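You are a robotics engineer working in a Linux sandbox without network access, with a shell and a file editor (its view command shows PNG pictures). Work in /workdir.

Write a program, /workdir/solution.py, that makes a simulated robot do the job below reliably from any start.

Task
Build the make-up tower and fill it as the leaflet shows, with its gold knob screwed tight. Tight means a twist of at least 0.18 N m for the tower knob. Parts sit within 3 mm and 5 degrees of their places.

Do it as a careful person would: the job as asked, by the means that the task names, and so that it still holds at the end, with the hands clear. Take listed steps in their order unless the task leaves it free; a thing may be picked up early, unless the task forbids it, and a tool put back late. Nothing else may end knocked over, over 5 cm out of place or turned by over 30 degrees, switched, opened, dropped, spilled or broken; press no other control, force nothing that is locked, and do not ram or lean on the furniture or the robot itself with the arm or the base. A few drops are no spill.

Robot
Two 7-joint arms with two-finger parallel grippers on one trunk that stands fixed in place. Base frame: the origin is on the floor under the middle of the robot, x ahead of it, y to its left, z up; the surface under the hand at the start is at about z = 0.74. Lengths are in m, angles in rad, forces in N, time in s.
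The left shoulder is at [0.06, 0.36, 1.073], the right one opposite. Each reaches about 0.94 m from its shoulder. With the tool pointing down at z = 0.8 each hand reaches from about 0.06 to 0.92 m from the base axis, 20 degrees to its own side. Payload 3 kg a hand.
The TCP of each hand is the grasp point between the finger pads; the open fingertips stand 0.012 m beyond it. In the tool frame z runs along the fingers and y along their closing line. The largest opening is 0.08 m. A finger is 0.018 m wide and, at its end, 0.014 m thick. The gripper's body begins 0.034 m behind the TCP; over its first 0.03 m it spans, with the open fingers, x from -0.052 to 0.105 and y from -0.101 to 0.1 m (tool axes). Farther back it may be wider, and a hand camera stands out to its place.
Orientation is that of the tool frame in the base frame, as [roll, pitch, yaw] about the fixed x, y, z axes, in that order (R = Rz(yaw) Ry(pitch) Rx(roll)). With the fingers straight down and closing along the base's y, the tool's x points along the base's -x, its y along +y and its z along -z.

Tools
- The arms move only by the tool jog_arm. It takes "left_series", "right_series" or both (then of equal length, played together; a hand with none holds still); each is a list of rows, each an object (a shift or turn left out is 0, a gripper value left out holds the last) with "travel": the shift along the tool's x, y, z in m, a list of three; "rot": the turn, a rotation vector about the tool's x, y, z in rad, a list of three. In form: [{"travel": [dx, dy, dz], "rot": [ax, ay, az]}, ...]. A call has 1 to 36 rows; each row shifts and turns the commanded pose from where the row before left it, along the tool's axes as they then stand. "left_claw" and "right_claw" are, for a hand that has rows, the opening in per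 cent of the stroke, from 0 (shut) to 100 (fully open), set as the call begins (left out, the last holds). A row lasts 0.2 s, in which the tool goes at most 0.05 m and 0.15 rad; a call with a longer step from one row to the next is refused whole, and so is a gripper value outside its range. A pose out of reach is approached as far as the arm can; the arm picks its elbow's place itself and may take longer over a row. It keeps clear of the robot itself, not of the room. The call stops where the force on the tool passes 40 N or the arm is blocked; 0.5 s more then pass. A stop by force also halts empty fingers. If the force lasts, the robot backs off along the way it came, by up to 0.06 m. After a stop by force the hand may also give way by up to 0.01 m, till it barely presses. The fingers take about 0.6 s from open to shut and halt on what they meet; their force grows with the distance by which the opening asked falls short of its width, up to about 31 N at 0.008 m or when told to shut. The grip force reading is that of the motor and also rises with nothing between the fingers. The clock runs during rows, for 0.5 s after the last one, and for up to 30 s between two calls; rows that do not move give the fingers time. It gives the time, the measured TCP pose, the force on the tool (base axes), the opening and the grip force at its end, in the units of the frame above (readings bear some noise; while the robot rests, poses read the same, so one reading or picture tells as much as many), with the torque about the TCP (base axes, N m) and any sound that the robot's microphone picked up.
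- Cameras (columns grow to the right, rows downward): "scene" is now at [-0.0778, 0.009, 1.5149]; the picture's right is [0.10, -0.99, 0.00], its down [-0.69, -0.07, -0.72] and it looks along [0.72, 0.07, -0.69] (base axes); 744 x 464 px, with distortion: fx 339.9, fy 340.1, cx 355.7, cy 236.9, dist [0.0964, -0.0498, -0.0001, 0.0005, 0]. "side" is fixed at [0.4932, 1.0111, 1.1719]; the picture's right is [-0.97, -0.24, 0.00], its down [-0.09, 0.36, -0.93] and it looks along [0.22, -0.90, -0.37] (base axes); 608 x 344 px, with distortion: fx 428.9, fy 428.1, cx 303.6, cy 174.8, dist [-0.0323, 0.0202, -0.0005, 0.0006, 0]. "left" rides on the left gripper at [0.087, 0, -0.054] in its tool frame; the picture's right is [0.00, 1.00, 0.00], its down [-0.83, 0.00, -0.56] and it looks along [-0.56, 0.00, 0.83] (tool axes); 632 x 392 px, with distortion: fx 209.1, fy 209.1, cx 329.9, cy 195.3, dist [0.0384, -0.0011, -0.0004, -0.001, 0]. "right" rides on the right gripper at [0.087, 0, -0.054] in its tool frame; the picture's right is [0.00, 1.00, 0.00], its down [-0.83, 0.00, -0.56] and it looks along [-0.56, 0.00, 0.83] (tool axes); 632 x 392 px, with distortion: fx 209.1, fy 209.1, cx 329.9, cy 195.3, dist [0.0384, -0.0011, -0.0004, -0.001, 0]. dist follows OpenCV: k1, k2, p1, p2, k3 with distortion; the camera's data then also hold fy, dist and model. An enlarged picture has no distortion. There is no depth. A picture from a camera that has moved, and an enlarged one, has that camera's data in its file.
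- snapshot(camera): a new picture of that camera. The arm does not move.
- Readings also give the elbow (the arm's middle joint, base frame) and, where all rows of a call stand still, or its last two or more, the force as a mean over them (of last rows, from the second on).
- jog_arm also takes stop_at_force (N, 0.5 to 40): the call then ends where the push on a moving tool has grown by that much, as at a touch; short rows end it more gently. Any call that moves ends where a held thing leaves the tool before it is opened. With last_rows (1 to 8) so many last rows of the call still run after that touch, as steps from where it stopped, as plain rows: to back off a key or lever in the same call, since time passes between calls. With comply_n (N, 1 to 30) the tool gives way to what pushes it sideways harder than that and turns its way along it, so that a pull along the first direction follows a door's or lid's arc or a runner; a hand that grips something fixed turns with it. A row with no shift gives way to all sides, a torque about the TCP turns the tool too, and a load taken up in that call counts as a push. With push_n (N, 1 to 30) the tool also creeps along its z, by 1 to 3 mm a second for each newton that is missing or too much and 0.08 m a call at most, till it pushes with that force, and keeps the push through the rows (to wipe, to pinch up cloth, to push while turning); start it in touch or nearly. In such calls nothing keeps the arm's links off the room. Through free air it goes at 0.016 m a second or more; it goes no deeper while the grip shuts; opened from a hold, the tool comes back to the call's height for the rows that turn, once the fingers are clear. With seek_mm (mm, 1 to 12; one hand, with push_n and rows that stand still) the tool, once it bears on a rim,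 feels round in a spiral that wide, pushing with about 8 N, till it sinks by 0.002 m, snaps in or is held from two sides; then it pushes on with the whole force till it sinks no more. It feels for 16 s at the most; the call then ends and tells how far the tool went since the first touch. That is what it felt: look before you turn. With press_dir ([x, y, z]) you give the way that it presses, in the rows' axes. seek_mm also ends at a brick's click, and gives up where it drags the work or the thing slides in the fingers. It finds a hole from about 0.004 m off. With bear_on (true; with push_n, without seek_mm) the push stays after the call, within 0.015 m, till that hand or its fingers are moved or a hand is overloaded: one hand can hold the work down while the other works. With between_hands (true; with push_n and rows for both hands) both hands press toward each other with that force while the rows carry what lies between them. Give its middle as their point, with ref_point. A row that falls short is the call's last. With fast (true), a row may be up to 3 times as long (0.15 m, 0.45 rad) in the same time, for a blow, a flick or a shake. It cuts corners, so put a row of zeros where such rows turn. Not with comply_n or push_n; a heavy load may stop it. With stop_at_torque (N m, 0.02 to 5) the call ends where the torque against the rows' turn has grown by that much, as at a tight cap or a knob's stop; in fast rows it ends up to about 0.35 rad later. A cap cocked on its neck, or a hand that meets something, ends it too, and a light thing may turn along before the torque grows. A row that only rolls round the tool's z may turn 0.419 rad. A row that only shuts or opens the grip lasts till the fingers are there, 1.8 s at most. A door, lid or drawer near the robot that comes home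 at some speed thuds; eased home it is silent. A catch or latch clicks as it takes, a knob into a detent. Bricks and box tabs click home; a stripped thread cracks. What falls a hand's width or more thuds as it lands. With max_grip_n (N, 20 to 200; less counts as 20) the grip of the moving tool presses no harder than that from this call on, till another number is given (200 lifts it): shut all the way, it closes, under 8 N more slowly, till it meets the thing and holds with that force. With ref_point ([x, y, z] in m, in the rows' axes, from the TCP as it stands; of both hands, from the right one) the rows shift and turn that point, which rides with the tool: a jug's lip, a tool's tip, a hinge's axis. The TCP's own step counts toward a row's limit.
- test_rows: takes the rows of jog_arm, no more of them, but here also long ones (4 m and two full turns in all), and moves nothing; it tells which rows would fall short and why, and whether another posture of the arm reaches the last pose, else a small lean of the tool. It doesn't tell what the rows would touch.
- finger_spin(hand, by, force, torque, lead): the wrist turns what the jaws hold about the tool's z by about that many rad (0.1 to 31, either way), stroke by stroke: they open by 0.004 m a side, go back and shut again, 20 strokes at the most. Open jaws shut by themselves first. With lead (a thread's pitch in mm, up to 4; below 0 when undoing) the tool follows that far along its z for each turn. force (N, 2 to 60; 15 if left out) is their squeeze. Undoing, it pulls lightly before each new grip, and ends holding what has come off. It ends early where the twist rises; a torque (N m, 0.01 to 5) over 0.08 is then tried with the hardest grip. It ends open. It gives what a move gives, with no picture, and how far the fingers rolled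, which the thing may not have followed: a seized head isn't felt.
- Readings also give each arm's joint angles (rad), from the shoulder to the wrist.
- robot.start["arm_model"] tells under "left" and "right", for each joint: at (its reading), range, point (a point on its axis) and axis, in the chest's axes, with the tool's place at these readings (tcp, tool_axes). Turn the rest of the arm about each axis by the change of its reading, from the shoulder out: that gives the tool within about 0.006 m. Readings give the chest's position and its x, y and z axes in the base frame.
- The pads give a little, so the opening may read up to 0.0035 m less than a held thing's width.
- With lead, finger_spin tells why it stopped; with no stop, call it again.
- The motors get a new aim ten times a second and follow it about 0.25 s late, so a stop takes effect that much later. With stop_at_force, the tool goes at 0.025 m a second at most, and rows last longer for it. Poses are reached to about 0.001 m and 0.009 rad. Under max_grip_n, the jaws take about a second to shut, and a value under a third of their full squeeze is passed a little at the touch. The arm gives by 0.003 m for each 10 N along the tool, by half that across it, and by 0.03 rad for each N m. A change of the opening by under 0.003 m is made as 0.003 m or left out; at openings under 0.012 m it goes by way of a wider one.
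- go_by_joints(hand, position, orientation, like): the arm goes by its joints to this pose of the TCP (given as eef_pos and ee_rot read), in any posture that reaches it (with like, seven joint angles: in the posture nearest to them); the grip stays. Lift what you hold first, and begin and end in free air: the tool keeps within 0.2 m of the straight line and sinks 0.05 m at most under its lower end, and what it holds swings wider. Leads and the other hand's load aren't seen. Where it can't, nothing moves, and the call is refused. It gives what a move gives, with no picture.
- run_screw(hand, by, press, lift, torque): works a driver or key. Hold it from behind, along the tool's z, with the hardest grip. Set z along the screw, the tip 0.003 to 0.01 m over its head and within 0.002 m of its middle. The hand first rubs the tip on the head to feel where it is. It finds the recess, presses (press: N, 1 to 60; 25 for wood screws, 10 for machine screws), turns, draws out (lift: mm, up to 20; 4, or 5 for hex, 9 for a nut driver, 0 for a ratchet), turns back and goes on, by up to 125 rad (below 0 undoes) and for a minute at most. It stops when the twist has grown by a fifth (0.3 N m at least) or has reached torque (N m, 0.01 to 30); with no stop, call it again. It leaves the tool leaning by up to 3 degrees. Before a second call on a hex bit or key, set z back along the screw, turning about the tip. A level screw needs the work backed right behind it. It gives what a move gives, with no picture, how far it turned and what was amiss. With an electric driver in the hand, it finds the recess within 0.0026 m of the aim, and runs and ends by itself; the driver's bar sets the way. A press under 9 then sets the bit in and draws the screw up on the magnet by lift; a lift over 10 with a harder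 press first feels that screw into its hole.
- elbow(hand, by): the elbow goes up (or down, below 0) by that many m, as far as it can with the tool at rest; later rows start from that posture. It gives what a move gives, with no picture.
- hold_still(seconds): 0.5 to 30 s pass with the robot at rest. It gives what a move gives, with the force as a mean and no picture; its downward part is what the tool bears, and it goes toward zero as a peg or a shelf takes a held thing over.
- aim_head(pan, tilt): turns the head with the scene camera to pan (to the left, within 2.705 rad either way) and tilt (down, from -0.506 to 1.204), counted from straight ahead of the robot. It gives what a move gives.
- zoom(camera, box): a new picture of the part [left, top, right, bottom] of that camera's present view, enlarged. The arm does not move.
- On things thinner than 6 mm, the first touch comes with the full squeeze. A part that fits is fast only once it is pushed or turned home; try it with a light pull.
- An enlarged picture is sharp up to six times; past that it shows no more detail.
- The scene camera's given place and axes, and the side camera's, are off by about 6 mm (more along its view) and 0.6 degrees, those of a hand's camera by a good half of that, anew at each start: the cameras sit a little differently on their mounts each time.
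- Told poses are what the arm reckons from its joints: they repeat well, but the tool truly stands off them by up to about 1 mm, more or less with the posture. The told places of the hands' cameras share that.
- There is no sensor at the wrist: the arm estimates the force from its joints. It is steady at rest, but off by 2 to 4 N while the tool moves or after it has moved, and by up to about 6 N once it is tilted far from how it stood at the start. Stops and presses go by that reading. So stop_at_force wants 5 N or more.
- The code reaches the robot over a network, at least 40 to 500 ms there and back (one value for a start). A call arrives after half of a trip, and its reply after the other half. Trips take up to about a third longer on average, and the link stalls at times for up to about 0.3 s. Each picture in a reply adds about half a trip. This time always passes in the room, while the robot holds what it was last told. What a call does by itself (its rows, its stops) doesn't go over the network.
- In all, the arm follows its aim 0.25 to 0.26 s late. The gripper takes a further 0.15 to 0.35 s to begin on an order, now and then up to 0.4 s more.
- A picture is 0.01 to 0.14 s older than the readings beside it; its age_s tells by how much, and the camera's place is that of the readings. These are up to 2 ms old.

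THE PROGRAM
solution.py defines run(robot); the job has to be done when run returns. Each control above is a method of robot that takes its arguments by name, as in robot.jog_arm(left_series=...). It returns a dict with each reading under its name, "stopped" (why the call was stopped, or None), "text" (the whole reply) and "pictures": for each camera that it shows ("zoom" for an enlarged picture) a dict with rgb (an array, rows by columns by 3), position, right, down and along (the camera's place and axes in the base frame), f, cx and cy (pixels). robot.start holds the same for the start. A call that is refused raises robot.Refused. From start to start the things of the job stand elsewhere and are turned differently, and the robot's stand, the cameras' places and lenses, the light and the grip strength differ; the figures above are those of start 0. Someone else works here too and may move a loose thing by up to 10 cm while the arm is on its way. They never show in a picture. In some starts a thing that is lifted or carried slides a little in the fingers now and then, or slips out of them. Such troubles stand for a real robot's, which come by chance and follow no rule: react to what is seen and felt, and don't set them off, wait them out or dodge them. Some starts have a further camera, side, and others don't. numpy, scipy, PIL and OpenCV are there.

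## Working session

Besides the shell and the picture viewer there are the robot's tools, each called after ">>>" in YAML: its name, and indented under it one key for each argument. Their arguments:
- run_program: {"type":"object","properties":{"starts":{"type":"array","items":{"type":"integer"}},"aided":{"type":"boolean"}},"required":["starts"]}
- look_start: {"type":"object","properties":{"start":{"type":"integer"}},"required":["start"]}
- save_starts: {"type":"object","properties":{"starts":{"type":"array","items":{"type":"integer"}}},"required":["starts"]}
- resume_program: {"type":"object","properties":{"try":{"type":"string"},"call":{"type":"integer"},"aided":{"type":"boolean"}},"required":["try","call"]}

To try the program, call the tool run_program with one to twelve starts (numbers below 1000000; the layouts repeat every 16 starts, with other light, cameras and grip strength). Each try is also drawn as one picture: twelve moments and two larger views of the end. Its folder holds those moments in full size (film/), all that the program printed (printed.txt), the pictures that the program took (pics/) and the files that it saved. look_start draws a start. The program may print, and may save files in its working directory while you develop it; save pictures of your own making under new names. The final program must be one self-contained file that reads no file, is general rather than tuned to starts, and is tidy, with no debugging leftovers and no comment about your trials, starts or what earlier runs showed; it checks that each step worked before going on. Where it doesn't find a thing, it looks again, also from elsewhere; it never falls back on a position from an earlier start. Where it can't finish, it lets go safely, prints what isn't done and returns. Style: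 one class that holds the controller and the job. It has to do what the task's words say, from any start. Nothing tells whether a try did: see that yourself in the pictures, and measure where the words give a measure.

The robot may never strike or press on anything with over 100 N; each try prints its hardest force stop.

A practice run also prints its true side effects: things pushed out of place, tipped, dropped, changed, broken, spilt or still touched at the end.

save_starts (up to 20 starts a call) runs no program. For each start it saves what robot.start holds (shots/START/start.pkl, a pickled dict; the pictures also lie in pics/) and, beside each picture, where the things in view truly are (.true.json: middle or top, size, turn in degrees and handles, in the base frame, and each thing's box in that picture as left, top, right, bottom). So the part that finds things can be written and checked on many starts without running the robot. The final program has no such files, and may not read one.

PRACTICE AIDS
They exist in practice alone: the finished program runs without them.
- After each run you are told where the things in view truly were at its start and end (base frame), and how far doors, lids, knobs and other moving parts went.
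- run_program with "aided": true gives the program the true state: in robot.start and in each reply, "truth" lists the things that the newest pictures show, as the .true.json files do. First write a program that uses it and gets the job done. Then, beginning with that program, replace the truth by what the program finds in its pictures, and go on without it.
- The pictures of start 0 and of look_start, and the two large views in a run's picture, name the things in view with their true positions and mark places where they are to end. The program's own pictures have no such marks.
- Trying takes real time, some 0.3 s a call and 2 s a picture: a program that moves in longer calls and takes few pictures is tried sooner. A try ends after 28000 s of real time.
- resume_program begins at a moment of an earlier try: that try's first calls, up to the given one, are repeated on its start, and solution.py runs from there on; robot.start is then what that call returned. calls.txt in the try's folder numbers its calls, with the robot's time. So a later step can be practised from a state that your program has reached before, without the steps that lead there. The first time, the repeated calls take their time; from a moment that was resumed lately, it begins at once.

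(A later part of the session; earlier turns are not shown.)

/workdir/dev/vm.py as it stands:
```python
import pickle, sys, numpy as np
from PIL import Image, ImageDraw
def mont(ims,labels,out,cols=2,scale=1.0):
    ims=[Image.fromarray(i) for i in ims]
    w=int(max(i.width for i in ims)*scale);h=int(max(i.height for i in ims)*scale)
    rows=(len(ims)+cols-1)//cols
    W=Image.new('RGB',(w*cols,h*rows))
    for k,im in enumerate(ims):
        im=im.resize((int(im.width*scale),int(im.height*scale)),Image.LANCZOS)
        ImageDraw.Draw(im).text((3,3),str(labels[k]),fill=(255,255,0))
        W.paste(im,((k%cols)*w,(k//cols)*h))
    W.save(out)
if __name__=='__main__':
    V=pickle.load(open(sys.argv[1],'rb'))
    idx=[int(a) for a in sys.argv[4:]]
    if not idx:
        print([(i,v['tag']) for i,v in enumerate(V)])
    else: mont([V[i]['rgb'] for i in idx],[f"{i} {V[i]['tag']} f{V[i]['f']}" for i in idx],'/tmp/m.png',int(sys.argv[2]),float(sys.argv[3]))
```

>>> run_program:
  starts: [20,21,22,23,24,25,26,27,28,29,30,31]
  aided: true

```text
start 20: the program ran to its end; ended at 62 s after 39 calls; force stops 0; side effects: none; picture: runs/008_start20/film.png
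truly, at the start (base frame, m): tower base middle [0.757, 0.067, 0.757], turned -93.0 degrees; cream pot middle [0.703, 0.623, 0.76], turned -98.0 degrees; divider middle [0.637, 0.518, 0.771], turned 2.0 degrees; cream pot middle [0.61, 0.29, 0.76], turned -124.0 degrees; divider middle [0.638, 0.483, 0.771], turned 2.0 degrees; cream pot middle [0.695, 0.236, 0.76], turned 165.0 degrees; divider middle [0.639, 0.448, 0.771], turned 2.0 degrees; cream pot middle [0.752, 0.483, 0.76], turned -140.0 degrees; divider middle [0.64, 0.413, 0.771], turned 2.0 degrees; tower column middle [0.922, -0.27, 0.784], turned -85.0 degrees; large tier middle [0.84, 0.345, 0.791], turned -90.0 degrees; small tier middle [0.816, -0.233, 0.755], turned -114.0 degrees; serum bottle middle [0.642, -0.378, 0.767], turned 155.0 degrees; black lipstick middle [0.632, -0.14, 0.774], turned 132.0 degrees; serum bottle middle [0.753, -0.404, 0.767], turned 168.0 degrees; black lipstick middle [0.852, -0.1, 0.774], turned 16.0 degrees
truly, at the end (base frame, m): tower base middle [0.757, 0.067, 0.757], turned -93.0 degrees; cream pot middle [0.703, 0.623, 0.76], turned -98.0 degrees; divider middle [0.637, 0.518, 0.771], turned 2.0 degrees; cream pot middle [0.61, 0.29, 0.76], turned -124.0 degrees; divider middle [0.638, 0.483, 0.771], turned 2.0 degrees; cream pot middle [0.695, 0.236, 0.76], turned 165.0 degrees; divider middle [0.639, 0.448, 0.771], turned 2.0 degrees; cream pot middle [0.752, 0.483, 0.76], turned -140.0 degrees; divider middle [0.64, 0.413, 0.771], turned 2.0 degrees; tower column middle [0.922, -0.27, 0.784], turned -85.0 degrees; large tier middle [0.84, 0.345, 0.791], turned -90.0 degrees; small tier middle [0.816, -0.233, 0.755], turned -114.0 degrees; serum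 bottle middle [0.642, -0.378, 0.767], turned 155.0 degrees; black lipstick middle [0.632, -0.14, 0.774], turned 132.0 degrees; serum bottle middle [0.753, -0.404, 0.767], turned 168.0 degrees; black lipstick middle [0.852, -0.1, 0.774], turned 16.0 degrees

start 21: the program ran to its end; ended at 71 s after 39 calls; force stops 0; side effects: none; picture: runs/008_start21/film.png
truly, at the start (base frame, m): tower base middle [0.663, 0.01, 0.757], turned -130.0 degrees; cream pot middle [0.878, 0.152, 0.76], turned 44.0 degrees; divider middle [0.617, 0.35, 0.771], turned 3.0 degrees; cream pot middle [0.898, 0.279, 0.76], turned -115.0 degrees; divider middle [0.618, 0.315, 0.771], turned 3.0 degrees; cream pot middle [0.744, 0.25, 0.76], turned -111.0 degrees; divider middle [0.62, 0.28, 0.771], turned 3.0 degrees; cream pot middle [0.663, 0.537, 0.76], turned -134.0 degrees; divider middle [0.622, 0.245, 0.771], turned 3.0 degrees; tower column middle [0.658, -0.276, 0.784], turned -14.0 degrees; large tier middle [0.832, 0.429, 0.791], turned 171.0 degrees; small tier middle [0.845, -0.253, 0.755], turned -99.0 degrees; serum bottle middle [0.725, -0.338, 0.767], turned -159.0 degrees; black lipstick middle [0.599, -0.336, 0.774], turned -121.0 degrees; serum bottle middle [0.854, -0.488, 0.767], turned 14.0 degrees; black lipstick middle [0.62, -0.182, 0.774], turned -80.0 degrees
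truly, at the end (base frame, m): tower base middle [0.663, 0.01, 0.757], turned -130.0 degrees; cream pot middle [0.878, 0.152, 0.76], turned 44.0 degrees; divider middle [0.617, 0.35, 0.771], turned 3.0 degrees; cream pot middle [0.898, 0.279, 0.76], turned -115.0 degrees; divider middle [0.618, 0.315, 0.771], turned 3.0 degrees; cream pot middle [0.744, 0.25, 0.76], turned -111.0 degrees; divider middle [0.62, 0.28, 0.771], turned 3.0 degrees; cream pot middle [0.663, 0.537, 0.76], turned -134.0 degrees; divider middle [0.622, 0.245, 0.771], turned 3.0 degrees; tower column middle [0.658, -0.276, 0.784], turned -14.0 degrees; large tier middle [0.832, 0.429, 0.791], turned 171.0 degrees; small tier middle [0.845, -0.253, 0.755], turned -99.0 degrees; serum bottle middle [0.725, -0.338, 0.767], turned -159.0 degrees; black lipstick middle [0.599, -0.336, 0.774], turned -121.0 degrees; serum bottle middle [0.854, -0.488, 0.767], turned 14.0 degrees; black lipstick middle [0.62, -0.182, 0.774], turned -80.0 degrees

start 22: the program ran to its end; ended at 63 s after 39 calls; force stops 0; side effects: none; picture: runs/008_start22/film.png
truly, at the start (base frame, m): tower base middle [0.786, 0.076, 0.757], turned -100.0 degrees; cream pot middle [0.598, 0.266, 0.76], turned 73.0 degrees; divider middle [0.62, 0.559, 0.771], turned 32.0 degrees; cream pot middle [0.586, 0.018, 0.76], turned 100.0 degrees; divider middle [0.639, 0.529, 0.771], turned 32.0 degrees; cream pot middle [0.8, 0.494, 0.76], turned -145.0 degrees; divider middle [0.657, 0.499, 0.771], turned 32.0 degrees; cream pot middle [0.708, 0.29, 0.76], turned -63.0 degrees; divider middle [0.676, 0.47, 0.771], turned 32.0 degrees; tower column middle [0.926, -0.266, 0.784], turned 31.0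 degrees; large tier middle [0.844, 0.312, 0.791], turned -88.0 degrees; small tier middle [0.894, -0.138, 0.755], turned -7.0 degrees; serum bottle middle [0.777, -0.201, 0.767], turned -20.0 degrees; black lipstick middle [0.591, 0.08, 0.774], turned 53.0 degrees; serum bottle middle [0.721, -0.11, 0.767], turned 31.0 degrees; black lipstick middle [0.867, -0.299, 0.774], turned 97.0 degrees
truly, at the end (base frame, m): tower base middle [0.786, 0.076, 0.757], turned -100.0 degrees; cream pot middle [0.598, 0.266, 0.76], turned 73.0 degrees; divider middle [0.62, 0.559, 0.771], turned 32.0 degrees; cream pot middle [0.586, 0.018, 0.76], turned 100.0 degrees; divider middle [0.639, 0.529, 0.771], turned 32.0 degrees; cream pot middle [0.8, 0.494, 0.76], turned -145.0 degrees; divider middle [0.657, 0.499, 0.771], turned 32.0 degrees; cream pot middle [0.708, 0.29, 0.76], turned -63.0 degrees; divider middle [0.676, 0.47, 0.771], turned 32.0 degrees; tower column middle [0.926, -0.266, 0.784], turned 31.0 degrees; large tier middle [0.844, 0.312, 0.791], turned -88.0 degrees; small tier middle [0.894, -0.138, 0.755], turned -7.0 degrees; serum bottle middle [0.777, -0.201, 0.767], turned -20.0 degrees; black lipstick middle [0.591, 0.08, 0.774], turned 53.0 degrees; serum bottle middle [0.721, -0.11, 0.767], turned 31.0 degrees; black lipstick middle [0.867, -0.299, 0.774], turned 97.0 degrees

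start 23: the program ran to its end; ended at 58 s after 39 calls; force stops 0; side effects: none; picture: runs/008_start23/film.png
truly, at the start (base frame, m): tower base middle [0.769, 0.129, 0.757], turned -87.0 degrees; cream pot middle [0.618, 0.394, 0.76], turned -115.0 degrees; divider middle [0.642, 0.568, 0.771], turned 14.0 degrees; cream pot middle [0.575, 0.309, 0.76], turned -71.0 degrees; divider middle [0.651, 0.534, 0.771], turned 14.0 degrees; cream pot middle [0.801, 0.33, 0.76], turned -89.0 degrees; divider middle [0.659, 0.5, 0.771], turned 14.0 degrees; cream pot middle [0.706, 0.305, 0.76], turned -47.0 degrees; divider middle [0.667, 0.466, 0.771], turned 14.0 degrees; tower column middle [0.595, 0.109, 0.784], turned -68.0 degrees; large tier middle [0.944, 0.491, 0.791], turned 110.0 degrees; small tier middle [0.876, -0.107, 0.755], turned -64.0 degrees; serum bottle middle [0.853, -0.341, 0.767], turned 139.0 degrees; black lipstick middle [0.645, -0.051, 0.774], turned -3.0 degrees; serum bottle middle [0.696, -0.315, 0.767], turned 159.0 degrees; black lipstick middle [0.712, -0.194, 0.774], turned 125.0 degrees
truly, at the end (base frame, m): tower base middle [0.769, 0.129, 0.757], turned -87.0 degrees; cream pot middle [0.618, 0.394, 0.76], turned -115.0 degrees; divider middle [0.642, 0.568, 0.771], turned 14.0 degrees; cream pot middle [0.575, 0.309, 0.76], turned -71.0 degrees; divider middle [0.651, 0.534, 0.771], turned 14.0 degrees; cream pot middle [0.801, 0.33, 0.76], turned -89.0 degrees; divider middle [0.659, 0.5, 0.771], turned 14.0 degrees; cream pot middle [0.706, 0.305, 0.76], turned -47.0 degrees; divider middle [0.667, 0.466, 0.771], turned 14.0 degrees; tower column middle [0.595, 0.109, 0.784], turned -68.0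 degrees; large tier middle [0.944, 0.491, 0.791], turned 110.0 degrees; small tier middle [0.876, -0.107, 0.755], turned -64.0 degrees; serum bottle middle [0.853, -0.341, 0.767], turned 139.0 degrees; black lipstick middle [0.645, -0.051, 0.774], turned -3.0 degrees; serum bottle middle [0.696, -0.315, 0.767], turned 159.0 degrees; black lipstick middle [0.712, -0.194, 0.774], turned 125.0 degrees

start 24: the program ran to its end; ended at 58 s after 39 calls; force stops 0; side effects: none; picture: runs/008_start24/film.png
truly, at the start (base frame, m): tower base middle [0.82, -0.022, 0.757], turned -94.0 degrees; cream pot middle [0.696, 0.205, 0.76], turned -13.0 degrees; divider middle [0.671, 0.401, 0.771], turned 1.0 degrees; cream pot middle [0.65, 0.075, 0.76], turned 74.0 degrees; divider middle [0.672, 0.366, 0.771], turned 1.0 degrees; cream pot middle [0.804, 0.39, 0.76], turned 43.0 degrees; divider middle [0.672, 0.331, 0.771], turned 1.0 degrees; cream pot middle [0.628, -0.06, 0.76], turned -58.0 degrees; divider middle [0.673, 0.296, 0.771], turned 1.0 degrees; tower column middle [0.648, -0.354, 0.784], turned -28.0 degrees; large tier middle [0.84, 0.245, 0.791], turned -90.0 degrees; small tier middle [0.944, -0.297, 0.755], turned -86.0 degrees; serum bottle middle [0.624, -0.27, 0.767], turned -66.0 degrees; black lipstick middle [0.711, -0.253, 0.774], turned -134.0 degrees; serum bottle middle [0.666, -0.17, 0.767], turned -135.0 degrees; black lipstick middle [0.872, -0.466, 0.774], turned -132.0 degrees
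truly, at the end (base frame, m): tower base middle [0.82, -0.022, 0.757], turned -94.0 degrees; cream pot middle [0.696, 0.205, 0.76], turned -13.0 degrees; divider middle [0.671, 0.401, 0.771], turned 1.0 degrees; cream pot middle [0.65, 0.075, 0.76], turned 74.0 degrees; divider middle [0.672, 0.366, 0.771], turned 1.0 degrees; cream pot middle [0.804, 0.39, 0.76], turned 43.0 degrees; divider middle [0.672, 0.331, 0.771], turned 1.0 degrees; cream pot middle [0.628, -0.06, 0.76], turned -58.0 degrees; divider middle [0.673, 0.296, 0.771], turned 1.0 degrees; tower column middle [0.648, -0.354, 0.784], turned -28.0 degrees; large tier middle [0.84, 0.245, 0.791], turned -90.0 degrees; small tier middle [0.944, -0.297, 0.755], turned -86.0 degrees; serum bottle middle [0.624, -0.27, 0.767], turned -66.0 degrees; black lipstick middle [0.711, -0.253, 0.774], turned -134.0 degrees; serum bottle middle [0.666, -0.17, 0.767], turned -135.0 degrees; black lipstick middle [0.872, -0.466, 0.774], turned -132.0 degrees

start 25: the program ran to its end; ended at 62 s after 39 calls; force stops 0; side effects: none; picture: runs/008_start25/film.png
truly, at the start (base frame, m): tower base middle [0.803, 0.048, 0.757], turned -81.0 degrees; cream pot middle [0.824, 0.466, 0.76], turned -9.0 degrees; divider middle [0.668, 0.475, 0.771], turned -5.0 degrees; cream pot middle [0.571, 0.347, 0.76], turned -4.0 degrees; divider middle [0.665, 0.44, 0.771], turned -5.0 degrees; cream pot middle [0.707, 0.291, 0.76], turned -102.0 degrees; divider middle [0.662, 0.405, 0.771], turned -5.0 degrees; cream pot middle [0.621, 0.169, 0.76], turned -53.0 degrees; divider middle [0.659, 0.37, 0.771], turned -5.0 degrees; tower column middle [0.643, -0.141, 0.784], turned 57.0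 degrees; large tier middle [0.84, 0.295, 0.791], turned -90.0 degrees; small tier middle [0.813, -0.231, 0.755], turned 118.0 degrees; serum bottle middle [0.7, -0.264, 0.767], turned 54.0 degrees; black lipstick middle [0.695, -0.337, 0.774], turned 178.0 degrees; serum bottle middle [0.627, -0.315, 0.767], turned 80.0 degrees; black lipstick middle [0.74, -0.34, 0.774], turned 75.0 degrees
truly, at the end (base frame, m): tower base middle [0.803, 0.048, 0.757], turned -81.0 degrees; cream pot middle [0.824, 0.466, 0.76], turned -9.0 degrees; divider middle [0.668, 0.475, 0.771], turned -5.0 degrees; cream pot middle [0.571, 0.347, 0.76], turned -4.0 degrees; divider middle [0.665, 0.44, 0.771], turned -5.0 degrees; cream pot middle [0.707, 0.291, 0.76], turned -102.0 degrees; divider middle [0.662, 0.405, 0.771], turned -5.0 degrees; cream pot middle [0.621, 0.169, 0.76], turned -53.0 degrees; divider middle [0.659, 0.37, 0.771], turned -5.0 degrees; tower column middle [0.643, -0.141, 0.784], turned 57.0 degrees; large tier middle [0.84, 0.295, 0.791], turned -90.0 degrees; small tier middle [0.813, -0.231, 0.755], turned 118.0 degrees; serum bottle middle [0.7, -0.264, 0.767], turned 54.0 degrees; black lipstick middle [0.695, -0.337, 0.774], turned 178.0 degrees; serum bottle middle [0.627, -0.315, 0.767], turned 80.0 degrees; black lipstick middle [0.74, -0.34, 0.774], turned 75.0 degrees

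start 26: the program ran to its end; ended at 56 s after 39 calls; force stops 0; side effects: none; picture: runs/008_start26/film.png
truly, at the start (base frame, m): tower base middle [0.794, -0.092, 0.757], turned 85.0 degrees; cream pot middle [0.627, 0.148, 0.76], turned -85.0 degrees; divider middle [0.677, 0.371, 0.771], turned 1.0 degrees; cream pot middle [0.813, 0.437, 0.76], turned 73.0 degrees; divider middle [0.678, 0.336, 0.771], turned 1.0 degrees; cream pot middle [0.697, 0.12, 0.76], turned 42.0 degrees; divider middle [0.678, 0.301, 0.771], turned 1.0 degrees; cream pot middle [0.613, 0.062, 0.76], turned -70.0 degrees; divider middle [0.679, 0.266, 0.771], turned 1.0 degrees; tower column middle [0.635, -0.173, 0.784], turned 24.0 degrees; large tier middle [0.841, 0.214, 0.791], turned -86.0 degrees; small tier middle [0.92, -0.381, 0.755], turned -92.0 degrees; serum bottle middle [0.823, -0.391, 0.767], turned -82.0 degrees; black lipstick middle [0.751, -0.573, 0.774], turned 144.0 degrees; serum bottle middle [0.643, -0.073, 0.767], turned 85.0 degrees; black lipstick middle [0.599, -0.253, 0.774], turned 93.0 degrees
truly, at the end (base frame, m): tower base middle [0.794, -0.092, 0.757], turned 85.0 degrees; cream pot middle [0.627, 0.148, 0.76], turned -85.0 degrees; divider middle [0.677, 0.371, 0.771], turned 1.0 degrees; cream pot middle [0.813, 0.437, 0.76], turned 73.0 degrees; divider middle [0.678, 0.336, 0.771], turned 1.0 degrees; cream pot middle [0.697, 0.12, 0.76], turned 42.0 degrees; divider middle [0.678, 0.301, 0.771], turned 1.0 degrees; cream pot middle [0.613, 0.062, 0.76], turned -70.0 degrees; divider middle [0.679, 0.266, 0.771], turned 1.0 degrees; tower column middle [0.635, -0.173, 0.784], turned 24.0 degrees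; large tier middle [0.841, 0.214, 0.791], turned -86.0 degrees; small tier middle [0.92, -0.381, 0.755], turned -92.0 degrees; serum bottle middle [0.823, -0.391, 0.767], turned -82.0 degrees; black lipstick middle [0.751, -0.573, 0.774], turned 144.0 degrees; serum bottle middle [0.643, -0.073, 0.767], turned 85.0 degrees; black lipstick middle [0.599, -0.253, 0.774], turned 93.0 degrees

start 27: the program ran to its end; ended at 63 s after 39 calls; force stops 0; side effects: none; picture: runs/008_start27/film.png
truly, at the start (base frame, m): tower base middle [0.802, -0.001, 0.757], turned 110.0 degrees; cream pot middle [0.612, 0.263, 0.76], turned -179.0 degrees; divider middle [0.702, 0.348, 0.771], turned -1.0 degrees; cream pot middle [0.61, -0.15, 0.76], turned 92.0 degrees; divider middle [0.701, 0.313, 0.771], turned -1.0 degrees; cream pot middle [0.779, 0.47, 0.76], turned 86.0 degrees; divider middle [0.7, 0.278, 0.771], turned -1.0 degrees; cream pot middle [0.617, 0.179, 0.76], turned 91.0 degrees; divider middle [0.699, 0.243, 0.771], turned -1.0 degrees; tower column middle [0.897, -0.207, 0.784], turned 50.0 degrees; large tier middle [0.858, 0.252, 0.791], turned -88.0 degrees; small tier middle [0.851, -0.309, 0.755], turned 7.0 degrees; serum bottle middle [0.621, -0.068, 0.767], turned -105.0 degrees; black lipstick middle [0.863, -0.404, 0.774], turned -29.0 degrees; serum bottle middle [0.734, -0.347, 0.767], turned -47.0 degrees; black lipstick middle [0.727, -0.185, 0.774], turned 138.0 degrees
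truly, at the end (base frame, m): tower base middle [0.802, -0.001, 0.757], turned 110.0 degrees; cream pot middle [0.612, 0.263, 0.76], turned -179.0 degrees; divider middle [0.702, 0.348, 0.771], turned -1.0 degrees; cream pot middle [0.61, -0.15, 0.76], turned 92.0 degrees; divider middle [0.701, 0.313, 0.771], turned -1.0 degrees; cream pot middle [0.779, 0.47, 0.76], turned 86.0 degrees; divider middle [0.7, 0.278, 0.771], turned -1.0 degrees; cream pot middle [0.617, 0.179, 0.76], turned 91.0 degrees; divider middle [0.699, 0.243, 0.771], turned -1.0 degrees; tower column middle [0.897, -0.207, 0.784], turned 50.0 degrees; large tier middle [0.858, 0.252, 0.791], turned -88.0 degrees; small tier middle [0.851, -0.309, 0.755], turned 7.0 degrees; serum bottle middle [0.621, -0.068, 0.767], turned -105.0 degrees; black lipstick middle [0.863, -0.404, 0.774], turned -29.0 degrees; serum bottle middle [0.734, -0.347, 0.767], turned -47.0 degrees; black lipstick middle [0.727, -0.185, 0.774], turned 138.0 degrees

start 28: the program ran to its end; ended at 59 s after 39 calls; force stops 0; side effects: none; picture: runs/008_start28/film.png
truly, at the start (base frame, m): tower base middle [0.811, 0.016, 0.757], turned -89.0 degrees; cream pot middle [0.648, 0.519, 0.76], turned 27.0 degrees; divider middle [0.74, 0.539, 0.771], turned -1.0 degrees; cream pot middle [0.598, 0.215, 0.76], turned -67.0 degrees; divider middle [0.739, 0.504, 0.771], turned -1.0 degrees; cream pot middle [0.605, 0.432, 0.76], turned 51.0 degrees; divider middle [0.738, 0.469, 0.771], turned -1.0 degrees; cream pot middle [0.631, 0.128, 0.76], turned -76.0 degrees; divider middle [0.737, 0.434, 0.771], turned -1.0 degrees; tower column middle [0.745, -0.152, 0.784], turned 148.0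 degrees; large tier middle [0.84, 0.306, 0.791], turned 89.0 degrees; small tier middle [0.903, -0.234, 0.755], turned -88.0 degrees; serum bottle middle [0.674, -0.226, 0.767], turned -90.0 degrees; black lipstick middle [0.733, -0.341, 0.774], turned -99.0 degrees; serum bottle middle [0.868, -0.401, 0.767], turned -98.0 degrees; black lipstick middle [0.821, -0.22, 0.774], turned -6.0 degrees
truly, at the end (base frame, m): tower base middle [0.811, 0.016, 0.757], turned -89.0 degrees; cream pot middle [0.648, 0.519, 0.76], turned 27.0 degrees; divider middle [0.74, 0.539, 0.771], turned -1.0 degrees; cream pot middle [0.598, 0.215, 0.76], turned -67.0 degrees; divider middle [0.739, 0.504, 0.771], turned -1.0 degrees; cream pot middle [0.605, 0.432, 0.76], turned 51.0 degrees; divider middle [0.738, 0.469, 0.771], turned -1.0 degrees; cream pot middle [0.631, 0.128, 0.76], turned -76.0 degrees; divider middle [0.737, 0.434, 0.771], turned -1.0 degrees; tower column middle [0.745, -0.152, 0.784], turned 148.0 degrees; large tier middle [0.84, 0.306, 0.791], turned 89.0 degrees; small tier middle [0.903, -0.234, 0.755], turned -88.0 degrees; serum bottle middle [0.674, -0.226, 0.767], turned -90.0 degrees; black lipstick middle [0.733, -0.341, 0.774], turned -99.0 degrees; serum bottle middle [0.868, -0.401, 0.767], turned -98.0 degrees; black lipstick middle [0.821, -0.22, 0.774], turned -6.0 degrees

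start 29: the program ran to its end; ended at 62 s after 39 calls; force stops 0; side effects: none; picture: runs/008_start29/film.png
truly, at the start (base frame, m): tower base middle [0.813, 0.067, 0.757], turned -83.0 degrees; cream pot middle [0.655, 0.657, 0.76], turned 85.0 degrees; divider middle [0.713, 0.554, 0.771], turned 29.0 degrees; cream pot middle [0.668, 0.292, 0.76], turned -108.0 degrees; divider middle [0.73, 0.524, 0.771], turned 29.0 degrees; cream pot middle [0.597, -0.038, 0.76], turned -169.0 degrees; divider middle [0.747, 0.493, 0.771], turned 29.0 degrees; cream pot middle [0.597, 0.376, 0.76], turned -152.0 degrees; divider middle [0.764, 0.463, 0.771], turned 29.0 degrees; tower column middle [0.682, -0.286, 0.784], turned -139.0 degrees; large tier middle [0.817, 0.307, 0.791], turned -94.0 degrees; small tier middle [0.813, -0.198, 0.755], turned -85.0 degrees; serum bottle middle [0.72, -0.125, 0.767], turned 10.0 degrees; black lipstick middle [0.597, -0.181, 0.774], turned 35.0 degrees; serum bottle middle [0.745, -0.373, 0.767], turned 82.0 degrees; black lipstick middle [0.642, -0.137, 0.774], turned 176.0 degrees
truly, at the end (base frame, m): tower base middle [0.813, 0.067, 0.757], turned -83.0 degrees; cream pot middle [0.655, 0.657, 0.76], turned 85.0 degrees; divider middle [0.713, 0.554, 0.771], turned 29.0 degrees; cream pot middle [0.668, 0.292, 0.76], turned -108.0 degrees; divider middle [0.73, 0.524, 0.771], turned 29.0 degrees; cream pot middle [0.597, -0.038, 0.76], turned -169.0 degrees; divider middle [0.747, 0.493, 0.771], turned 29.0 degrees; cream pot middle [0.597, 0.376, 0.76], turned -152.0 degrees; divider middle [0.764, 0.463, 0.771], turned 29.0 degrees; tower column middle [0.682, -0.286, 0.784],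 turned -139.0 degrees; large tier middle [0.817, 0.307, 0.791], turned -94.0 degrees; small tier middle [0.813, -0.198, 0.755], turned -85.0 degrees; serum bottle middle [0.72, -0.125, 0.767], turned 10.0 degrees; black lipstick middle [0.597, -0.181, 0.774], turned 35.0 degrees; serum bottle middle [0.745, -0.373, 0.767], turned 82.0 degrees; black lipstick middle [0.642, -0.137, 0.774], turned 176.0 degrees

start 30: the program ran to its end; ended at 75 s after 39 calls; force stops 0; side effects: none; picture: runs/008_start30/film.png
truly, at the start (base frame, m): tower base middle [0.75, 0.006, 0.757], turned -95.0 degrees; cream pot middle [0.593, 0.238, 0.76], turned 57.0 degrees; divider middle [0.634, 0.423, 0.771], turned 22.0 degrees; cream pot middle [0.597, 0.169, 0.76], turned -87.0 degrees; divider middle [0.647, 0.391, 0.771], turned 22.0 degrees; cream pot middle [0.553, -0.034, 0.76], turned 128.0 degrees; divider middle [0.661, 0.359, 0.771], turned 22.0 degrees; cream pot middle [0.69, 0.177, 0.76], turned -47.0 degrees; divider middle [0.674, 0.326, 0.771], turned 22.0 degrees; tower column middle [0.626, -0.272, 0.784], turned 160.0 degrees; large tier middle [0.906, 0.272, 0.791], turned -148.0 degrees; small tier middle [0.88, -0.278, 0.755], turned -73.0 degrees; serum bottle middle [0.763, -0.408, 0.767], turned 139.0 degrees; black lipstick middle [0.783, -0.297, 0.774], turned -139.0 degrees; serum bottle middle [0.735, -0.245, 0.767], turned -149.0 degrees; black lipstick middle [0.588, 0.048, 0.774], turned -115.0 degrees
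truly, at the end (base frame, m): tower base middle [0.75, 0.006, 0.757], turned -95.0 degrees; cream pot middle [0.593, 0.238, 0.76], turned 57.0 degrees; divider middle [0.634, 0.423, 0.771], turned 22.0 degrees; cream pot middle [0.597, 0.169, 0.76], turned -87.0 degrees; divider middle [0.647, 0.391, 0.771], turned 22.0 degrees; cream pot middle [0.553, -0.034, 0.76], turned 128.0 degrees; divider middle [0.661, 0.359, 0.771], turned 22.0 degrees; cream pot middle [0.69, 0.177, 0.76], turned -47.0 degrees; divider middle [0.674, 0.326, 0.771], turned 22.0 degrees; tower column middle [0.626, -0.272, 0.784], turned 160.0 degrees; large tier middle [0.906, 0.272, 0.791], turned -148.0 degrees; small tier middle [0.88, -0.278, 0.755], turned -73.0 degrees; serum bottle middle [0.763, -0.408, 0.767], turned 139.0 degrees; black lipstick middle [0.783, -0.297, 0.774], turned -139.0 degrees; serum bottle middle [0.735, -0.245, 0.767], turned -149.0 degrees; black lipstick middle [0.588, 0.048, 0.774], turned -115.0 degrees

start 31: the program ran to its end; ended at 62 s after 39 calls; force stops 0; side effects: none; picture: runs/008_start31/film.png
truly, at the start (base frame, m): tower base middle [0.804, 0.08, 0.757], turned -80.0 degrees; cream pot middle [0.886, 0.466, 0.76], turned -72.0 degrees; divider middle [0.621, 0.498, 0.771], turned 27.0 degrees; cream pot middle [0.631, 0.159, 0.76], turned 47.0 degrees; divider middle [0.637, 0.467, 0.771], turned 27.0 degrees; cream pot middle [0.71, 0.327, 0.76], turned -93.0 degrees; divider middle [0.653, 0.436, 0.771], turned 27.0 degrees; cream pot middle [0.596, 0.306, 0.76], turned 76.0 degrees; divider middle [0.669, 0.404, 0.771], turned 27.0 degrees; tower column middle [0.615, -0.059, 0.784], turned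 24.0 degrees; large tier middle [0.845, 0.317, 0.791], turned 177.0 degrees; small tier middle [0.906, -0.253, 0.755], turned -20.0 degrees; serum bottle middle [0.79, -0.447, 0.767], turned 16.0 degrees; black lipstick middle [0.676, -0.13, 0.774], turned 171.0 degrees; serum bottle middle [0.738, -0.207, 0.767], turned -26.0 degrees; black lipstick middle [0.688, -0.281, 0.774], turned 151.0 degrees
truly, at the end (base frame, m): tower base middle [0.804, 0.08, 0.757], turned -80.0 degrees; cream pot middle [0.886, 0.466, 0.76], turned -72.0 degrees; divider middle [0.621, 0.498, 0.771], turned 27.0 degrees; cream pot middle [0.631, 0.159, 0.76], turned 47.0 degrees; divider middle [0.637, 0.467, 0.771], turned 27.0 degrees; cream pot middle [0.71, 0.327, 0.76], turned -93.0 degrees; divider middle [0.653, 0.436, 0.771], turned 27.0 degrees; cream pot middle [0.596, 0.306, 0.76], turned 76.0 degrees; divider middle [0.669, 0.404, 0.771], turned 27.0 degrees; tower column middle [0.615, -0.059, 0.784], turned 24.0 degrees; large tier middle [0.845, 0.317, 0.791], turned 177.0 degrees; small tier middle [0.906, -0.253, 0.755], turned -20.0 degrees; serum bottle middle [0.79, -0.447, 0.767], turned 16.0 degrees; black lipstick middle [0.676, -0.13, 0.774], turned 171.0 degrees; serum bottle middle [0.738, -0.207, 0.767], turned -26.0 degrees; black lipstick middle [0.688, -0.281, 0.774], turned 151.0 degrees
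```

```bash
cd /workdir; python3 dev/vm.py runs/007_start16/views.pkl 2 1.0 0 1 2 3 4 5 6 7
```

```text
(no output)
```

View /tmp/m.png

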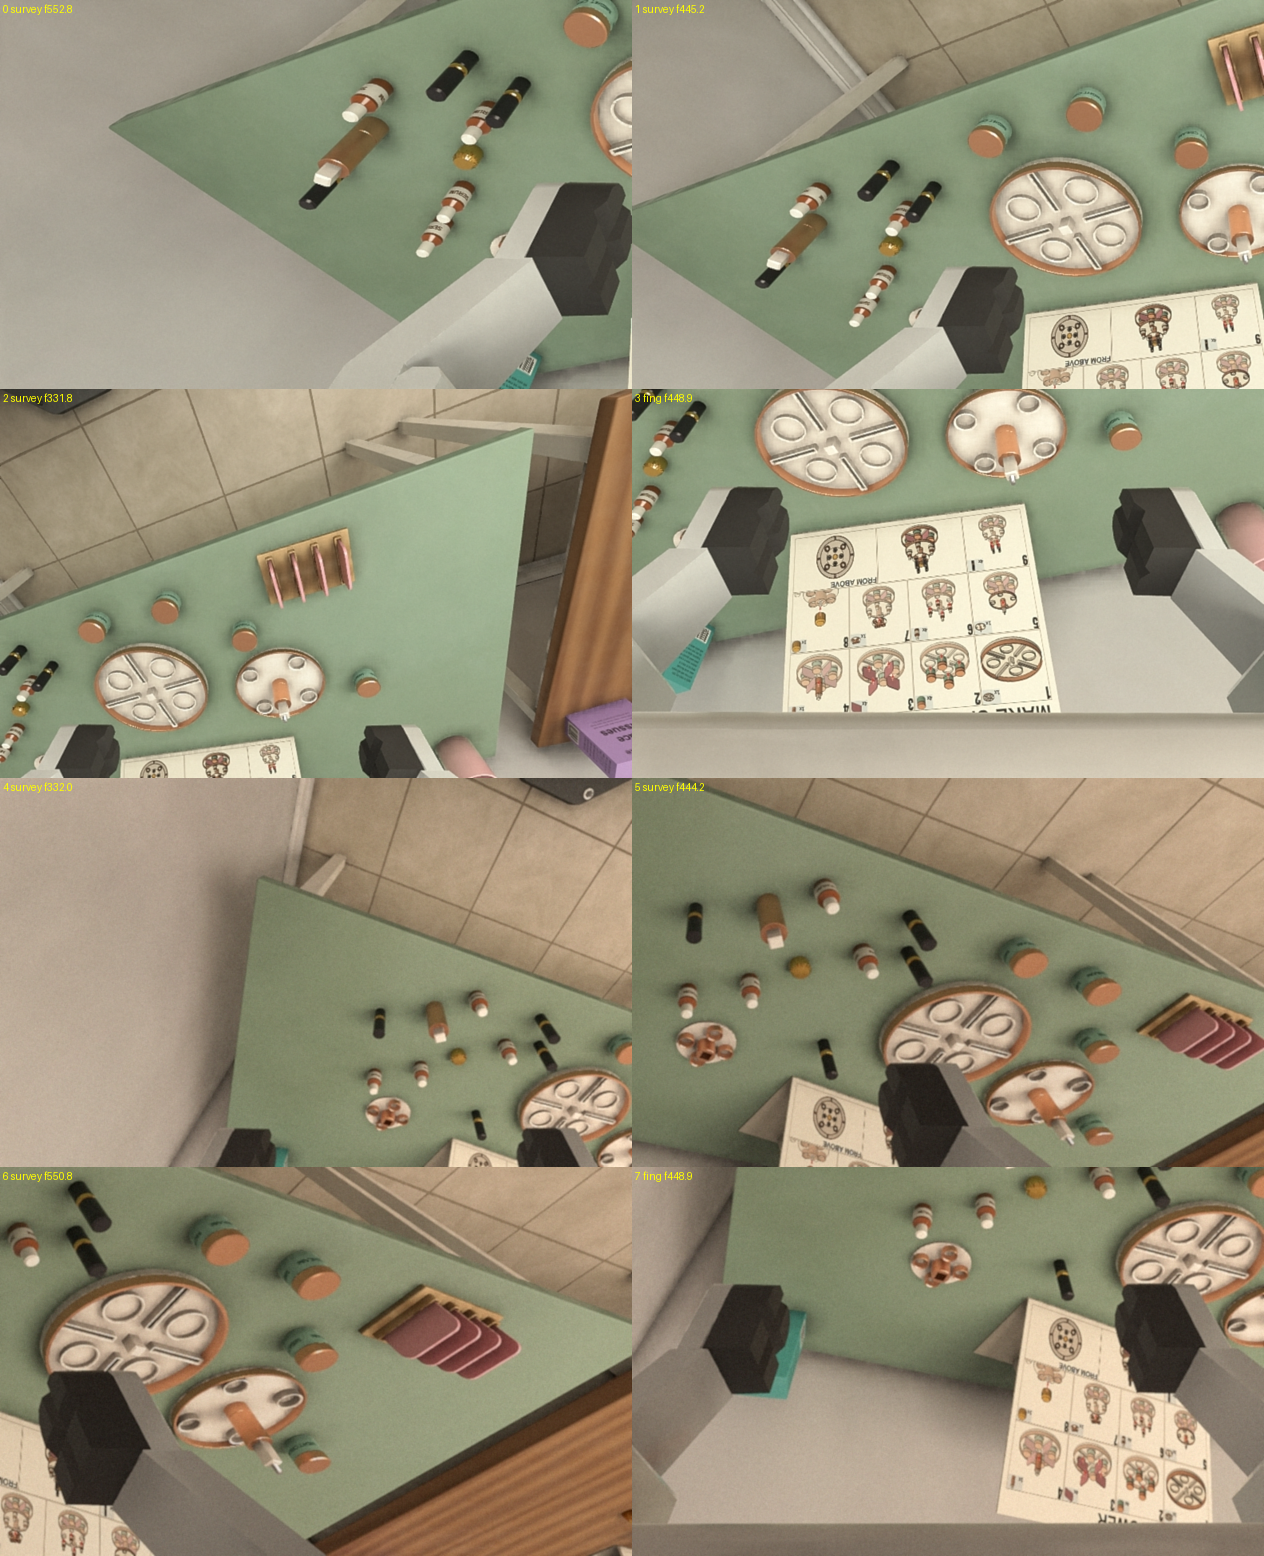

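```bash
cd /workdir; cat > dev/data.py <<'E'
import pickle, glob
def load(s):
    d=glob.glob(f'/workdir/runs/00[78]_start{s}')[0]
    return pickle.load(open(d+'/views.pkl','rb')), pickle.load(open(d+'/truth.pkl','rb'))
E
python3 -c "
import sys; sys.path.insert(0,'dev')
from data import load; from vm import mont
ims=[[v for v in load(s)[0] if v['tag']=='leaflet'][0]['rgb'] for s in range(16,32)]
mont(ims,list(range(16,32)),'/tmp/m.png',4,0.62)
ims=[[v for v in load(s)[0] if v['tag']=='scene'][0]['rgb'] for s in range(16,32)]
mont(ims,list(range(16,32)),'/tmp/m2.png',4,0.62)
"
```

```text
(no output)
```

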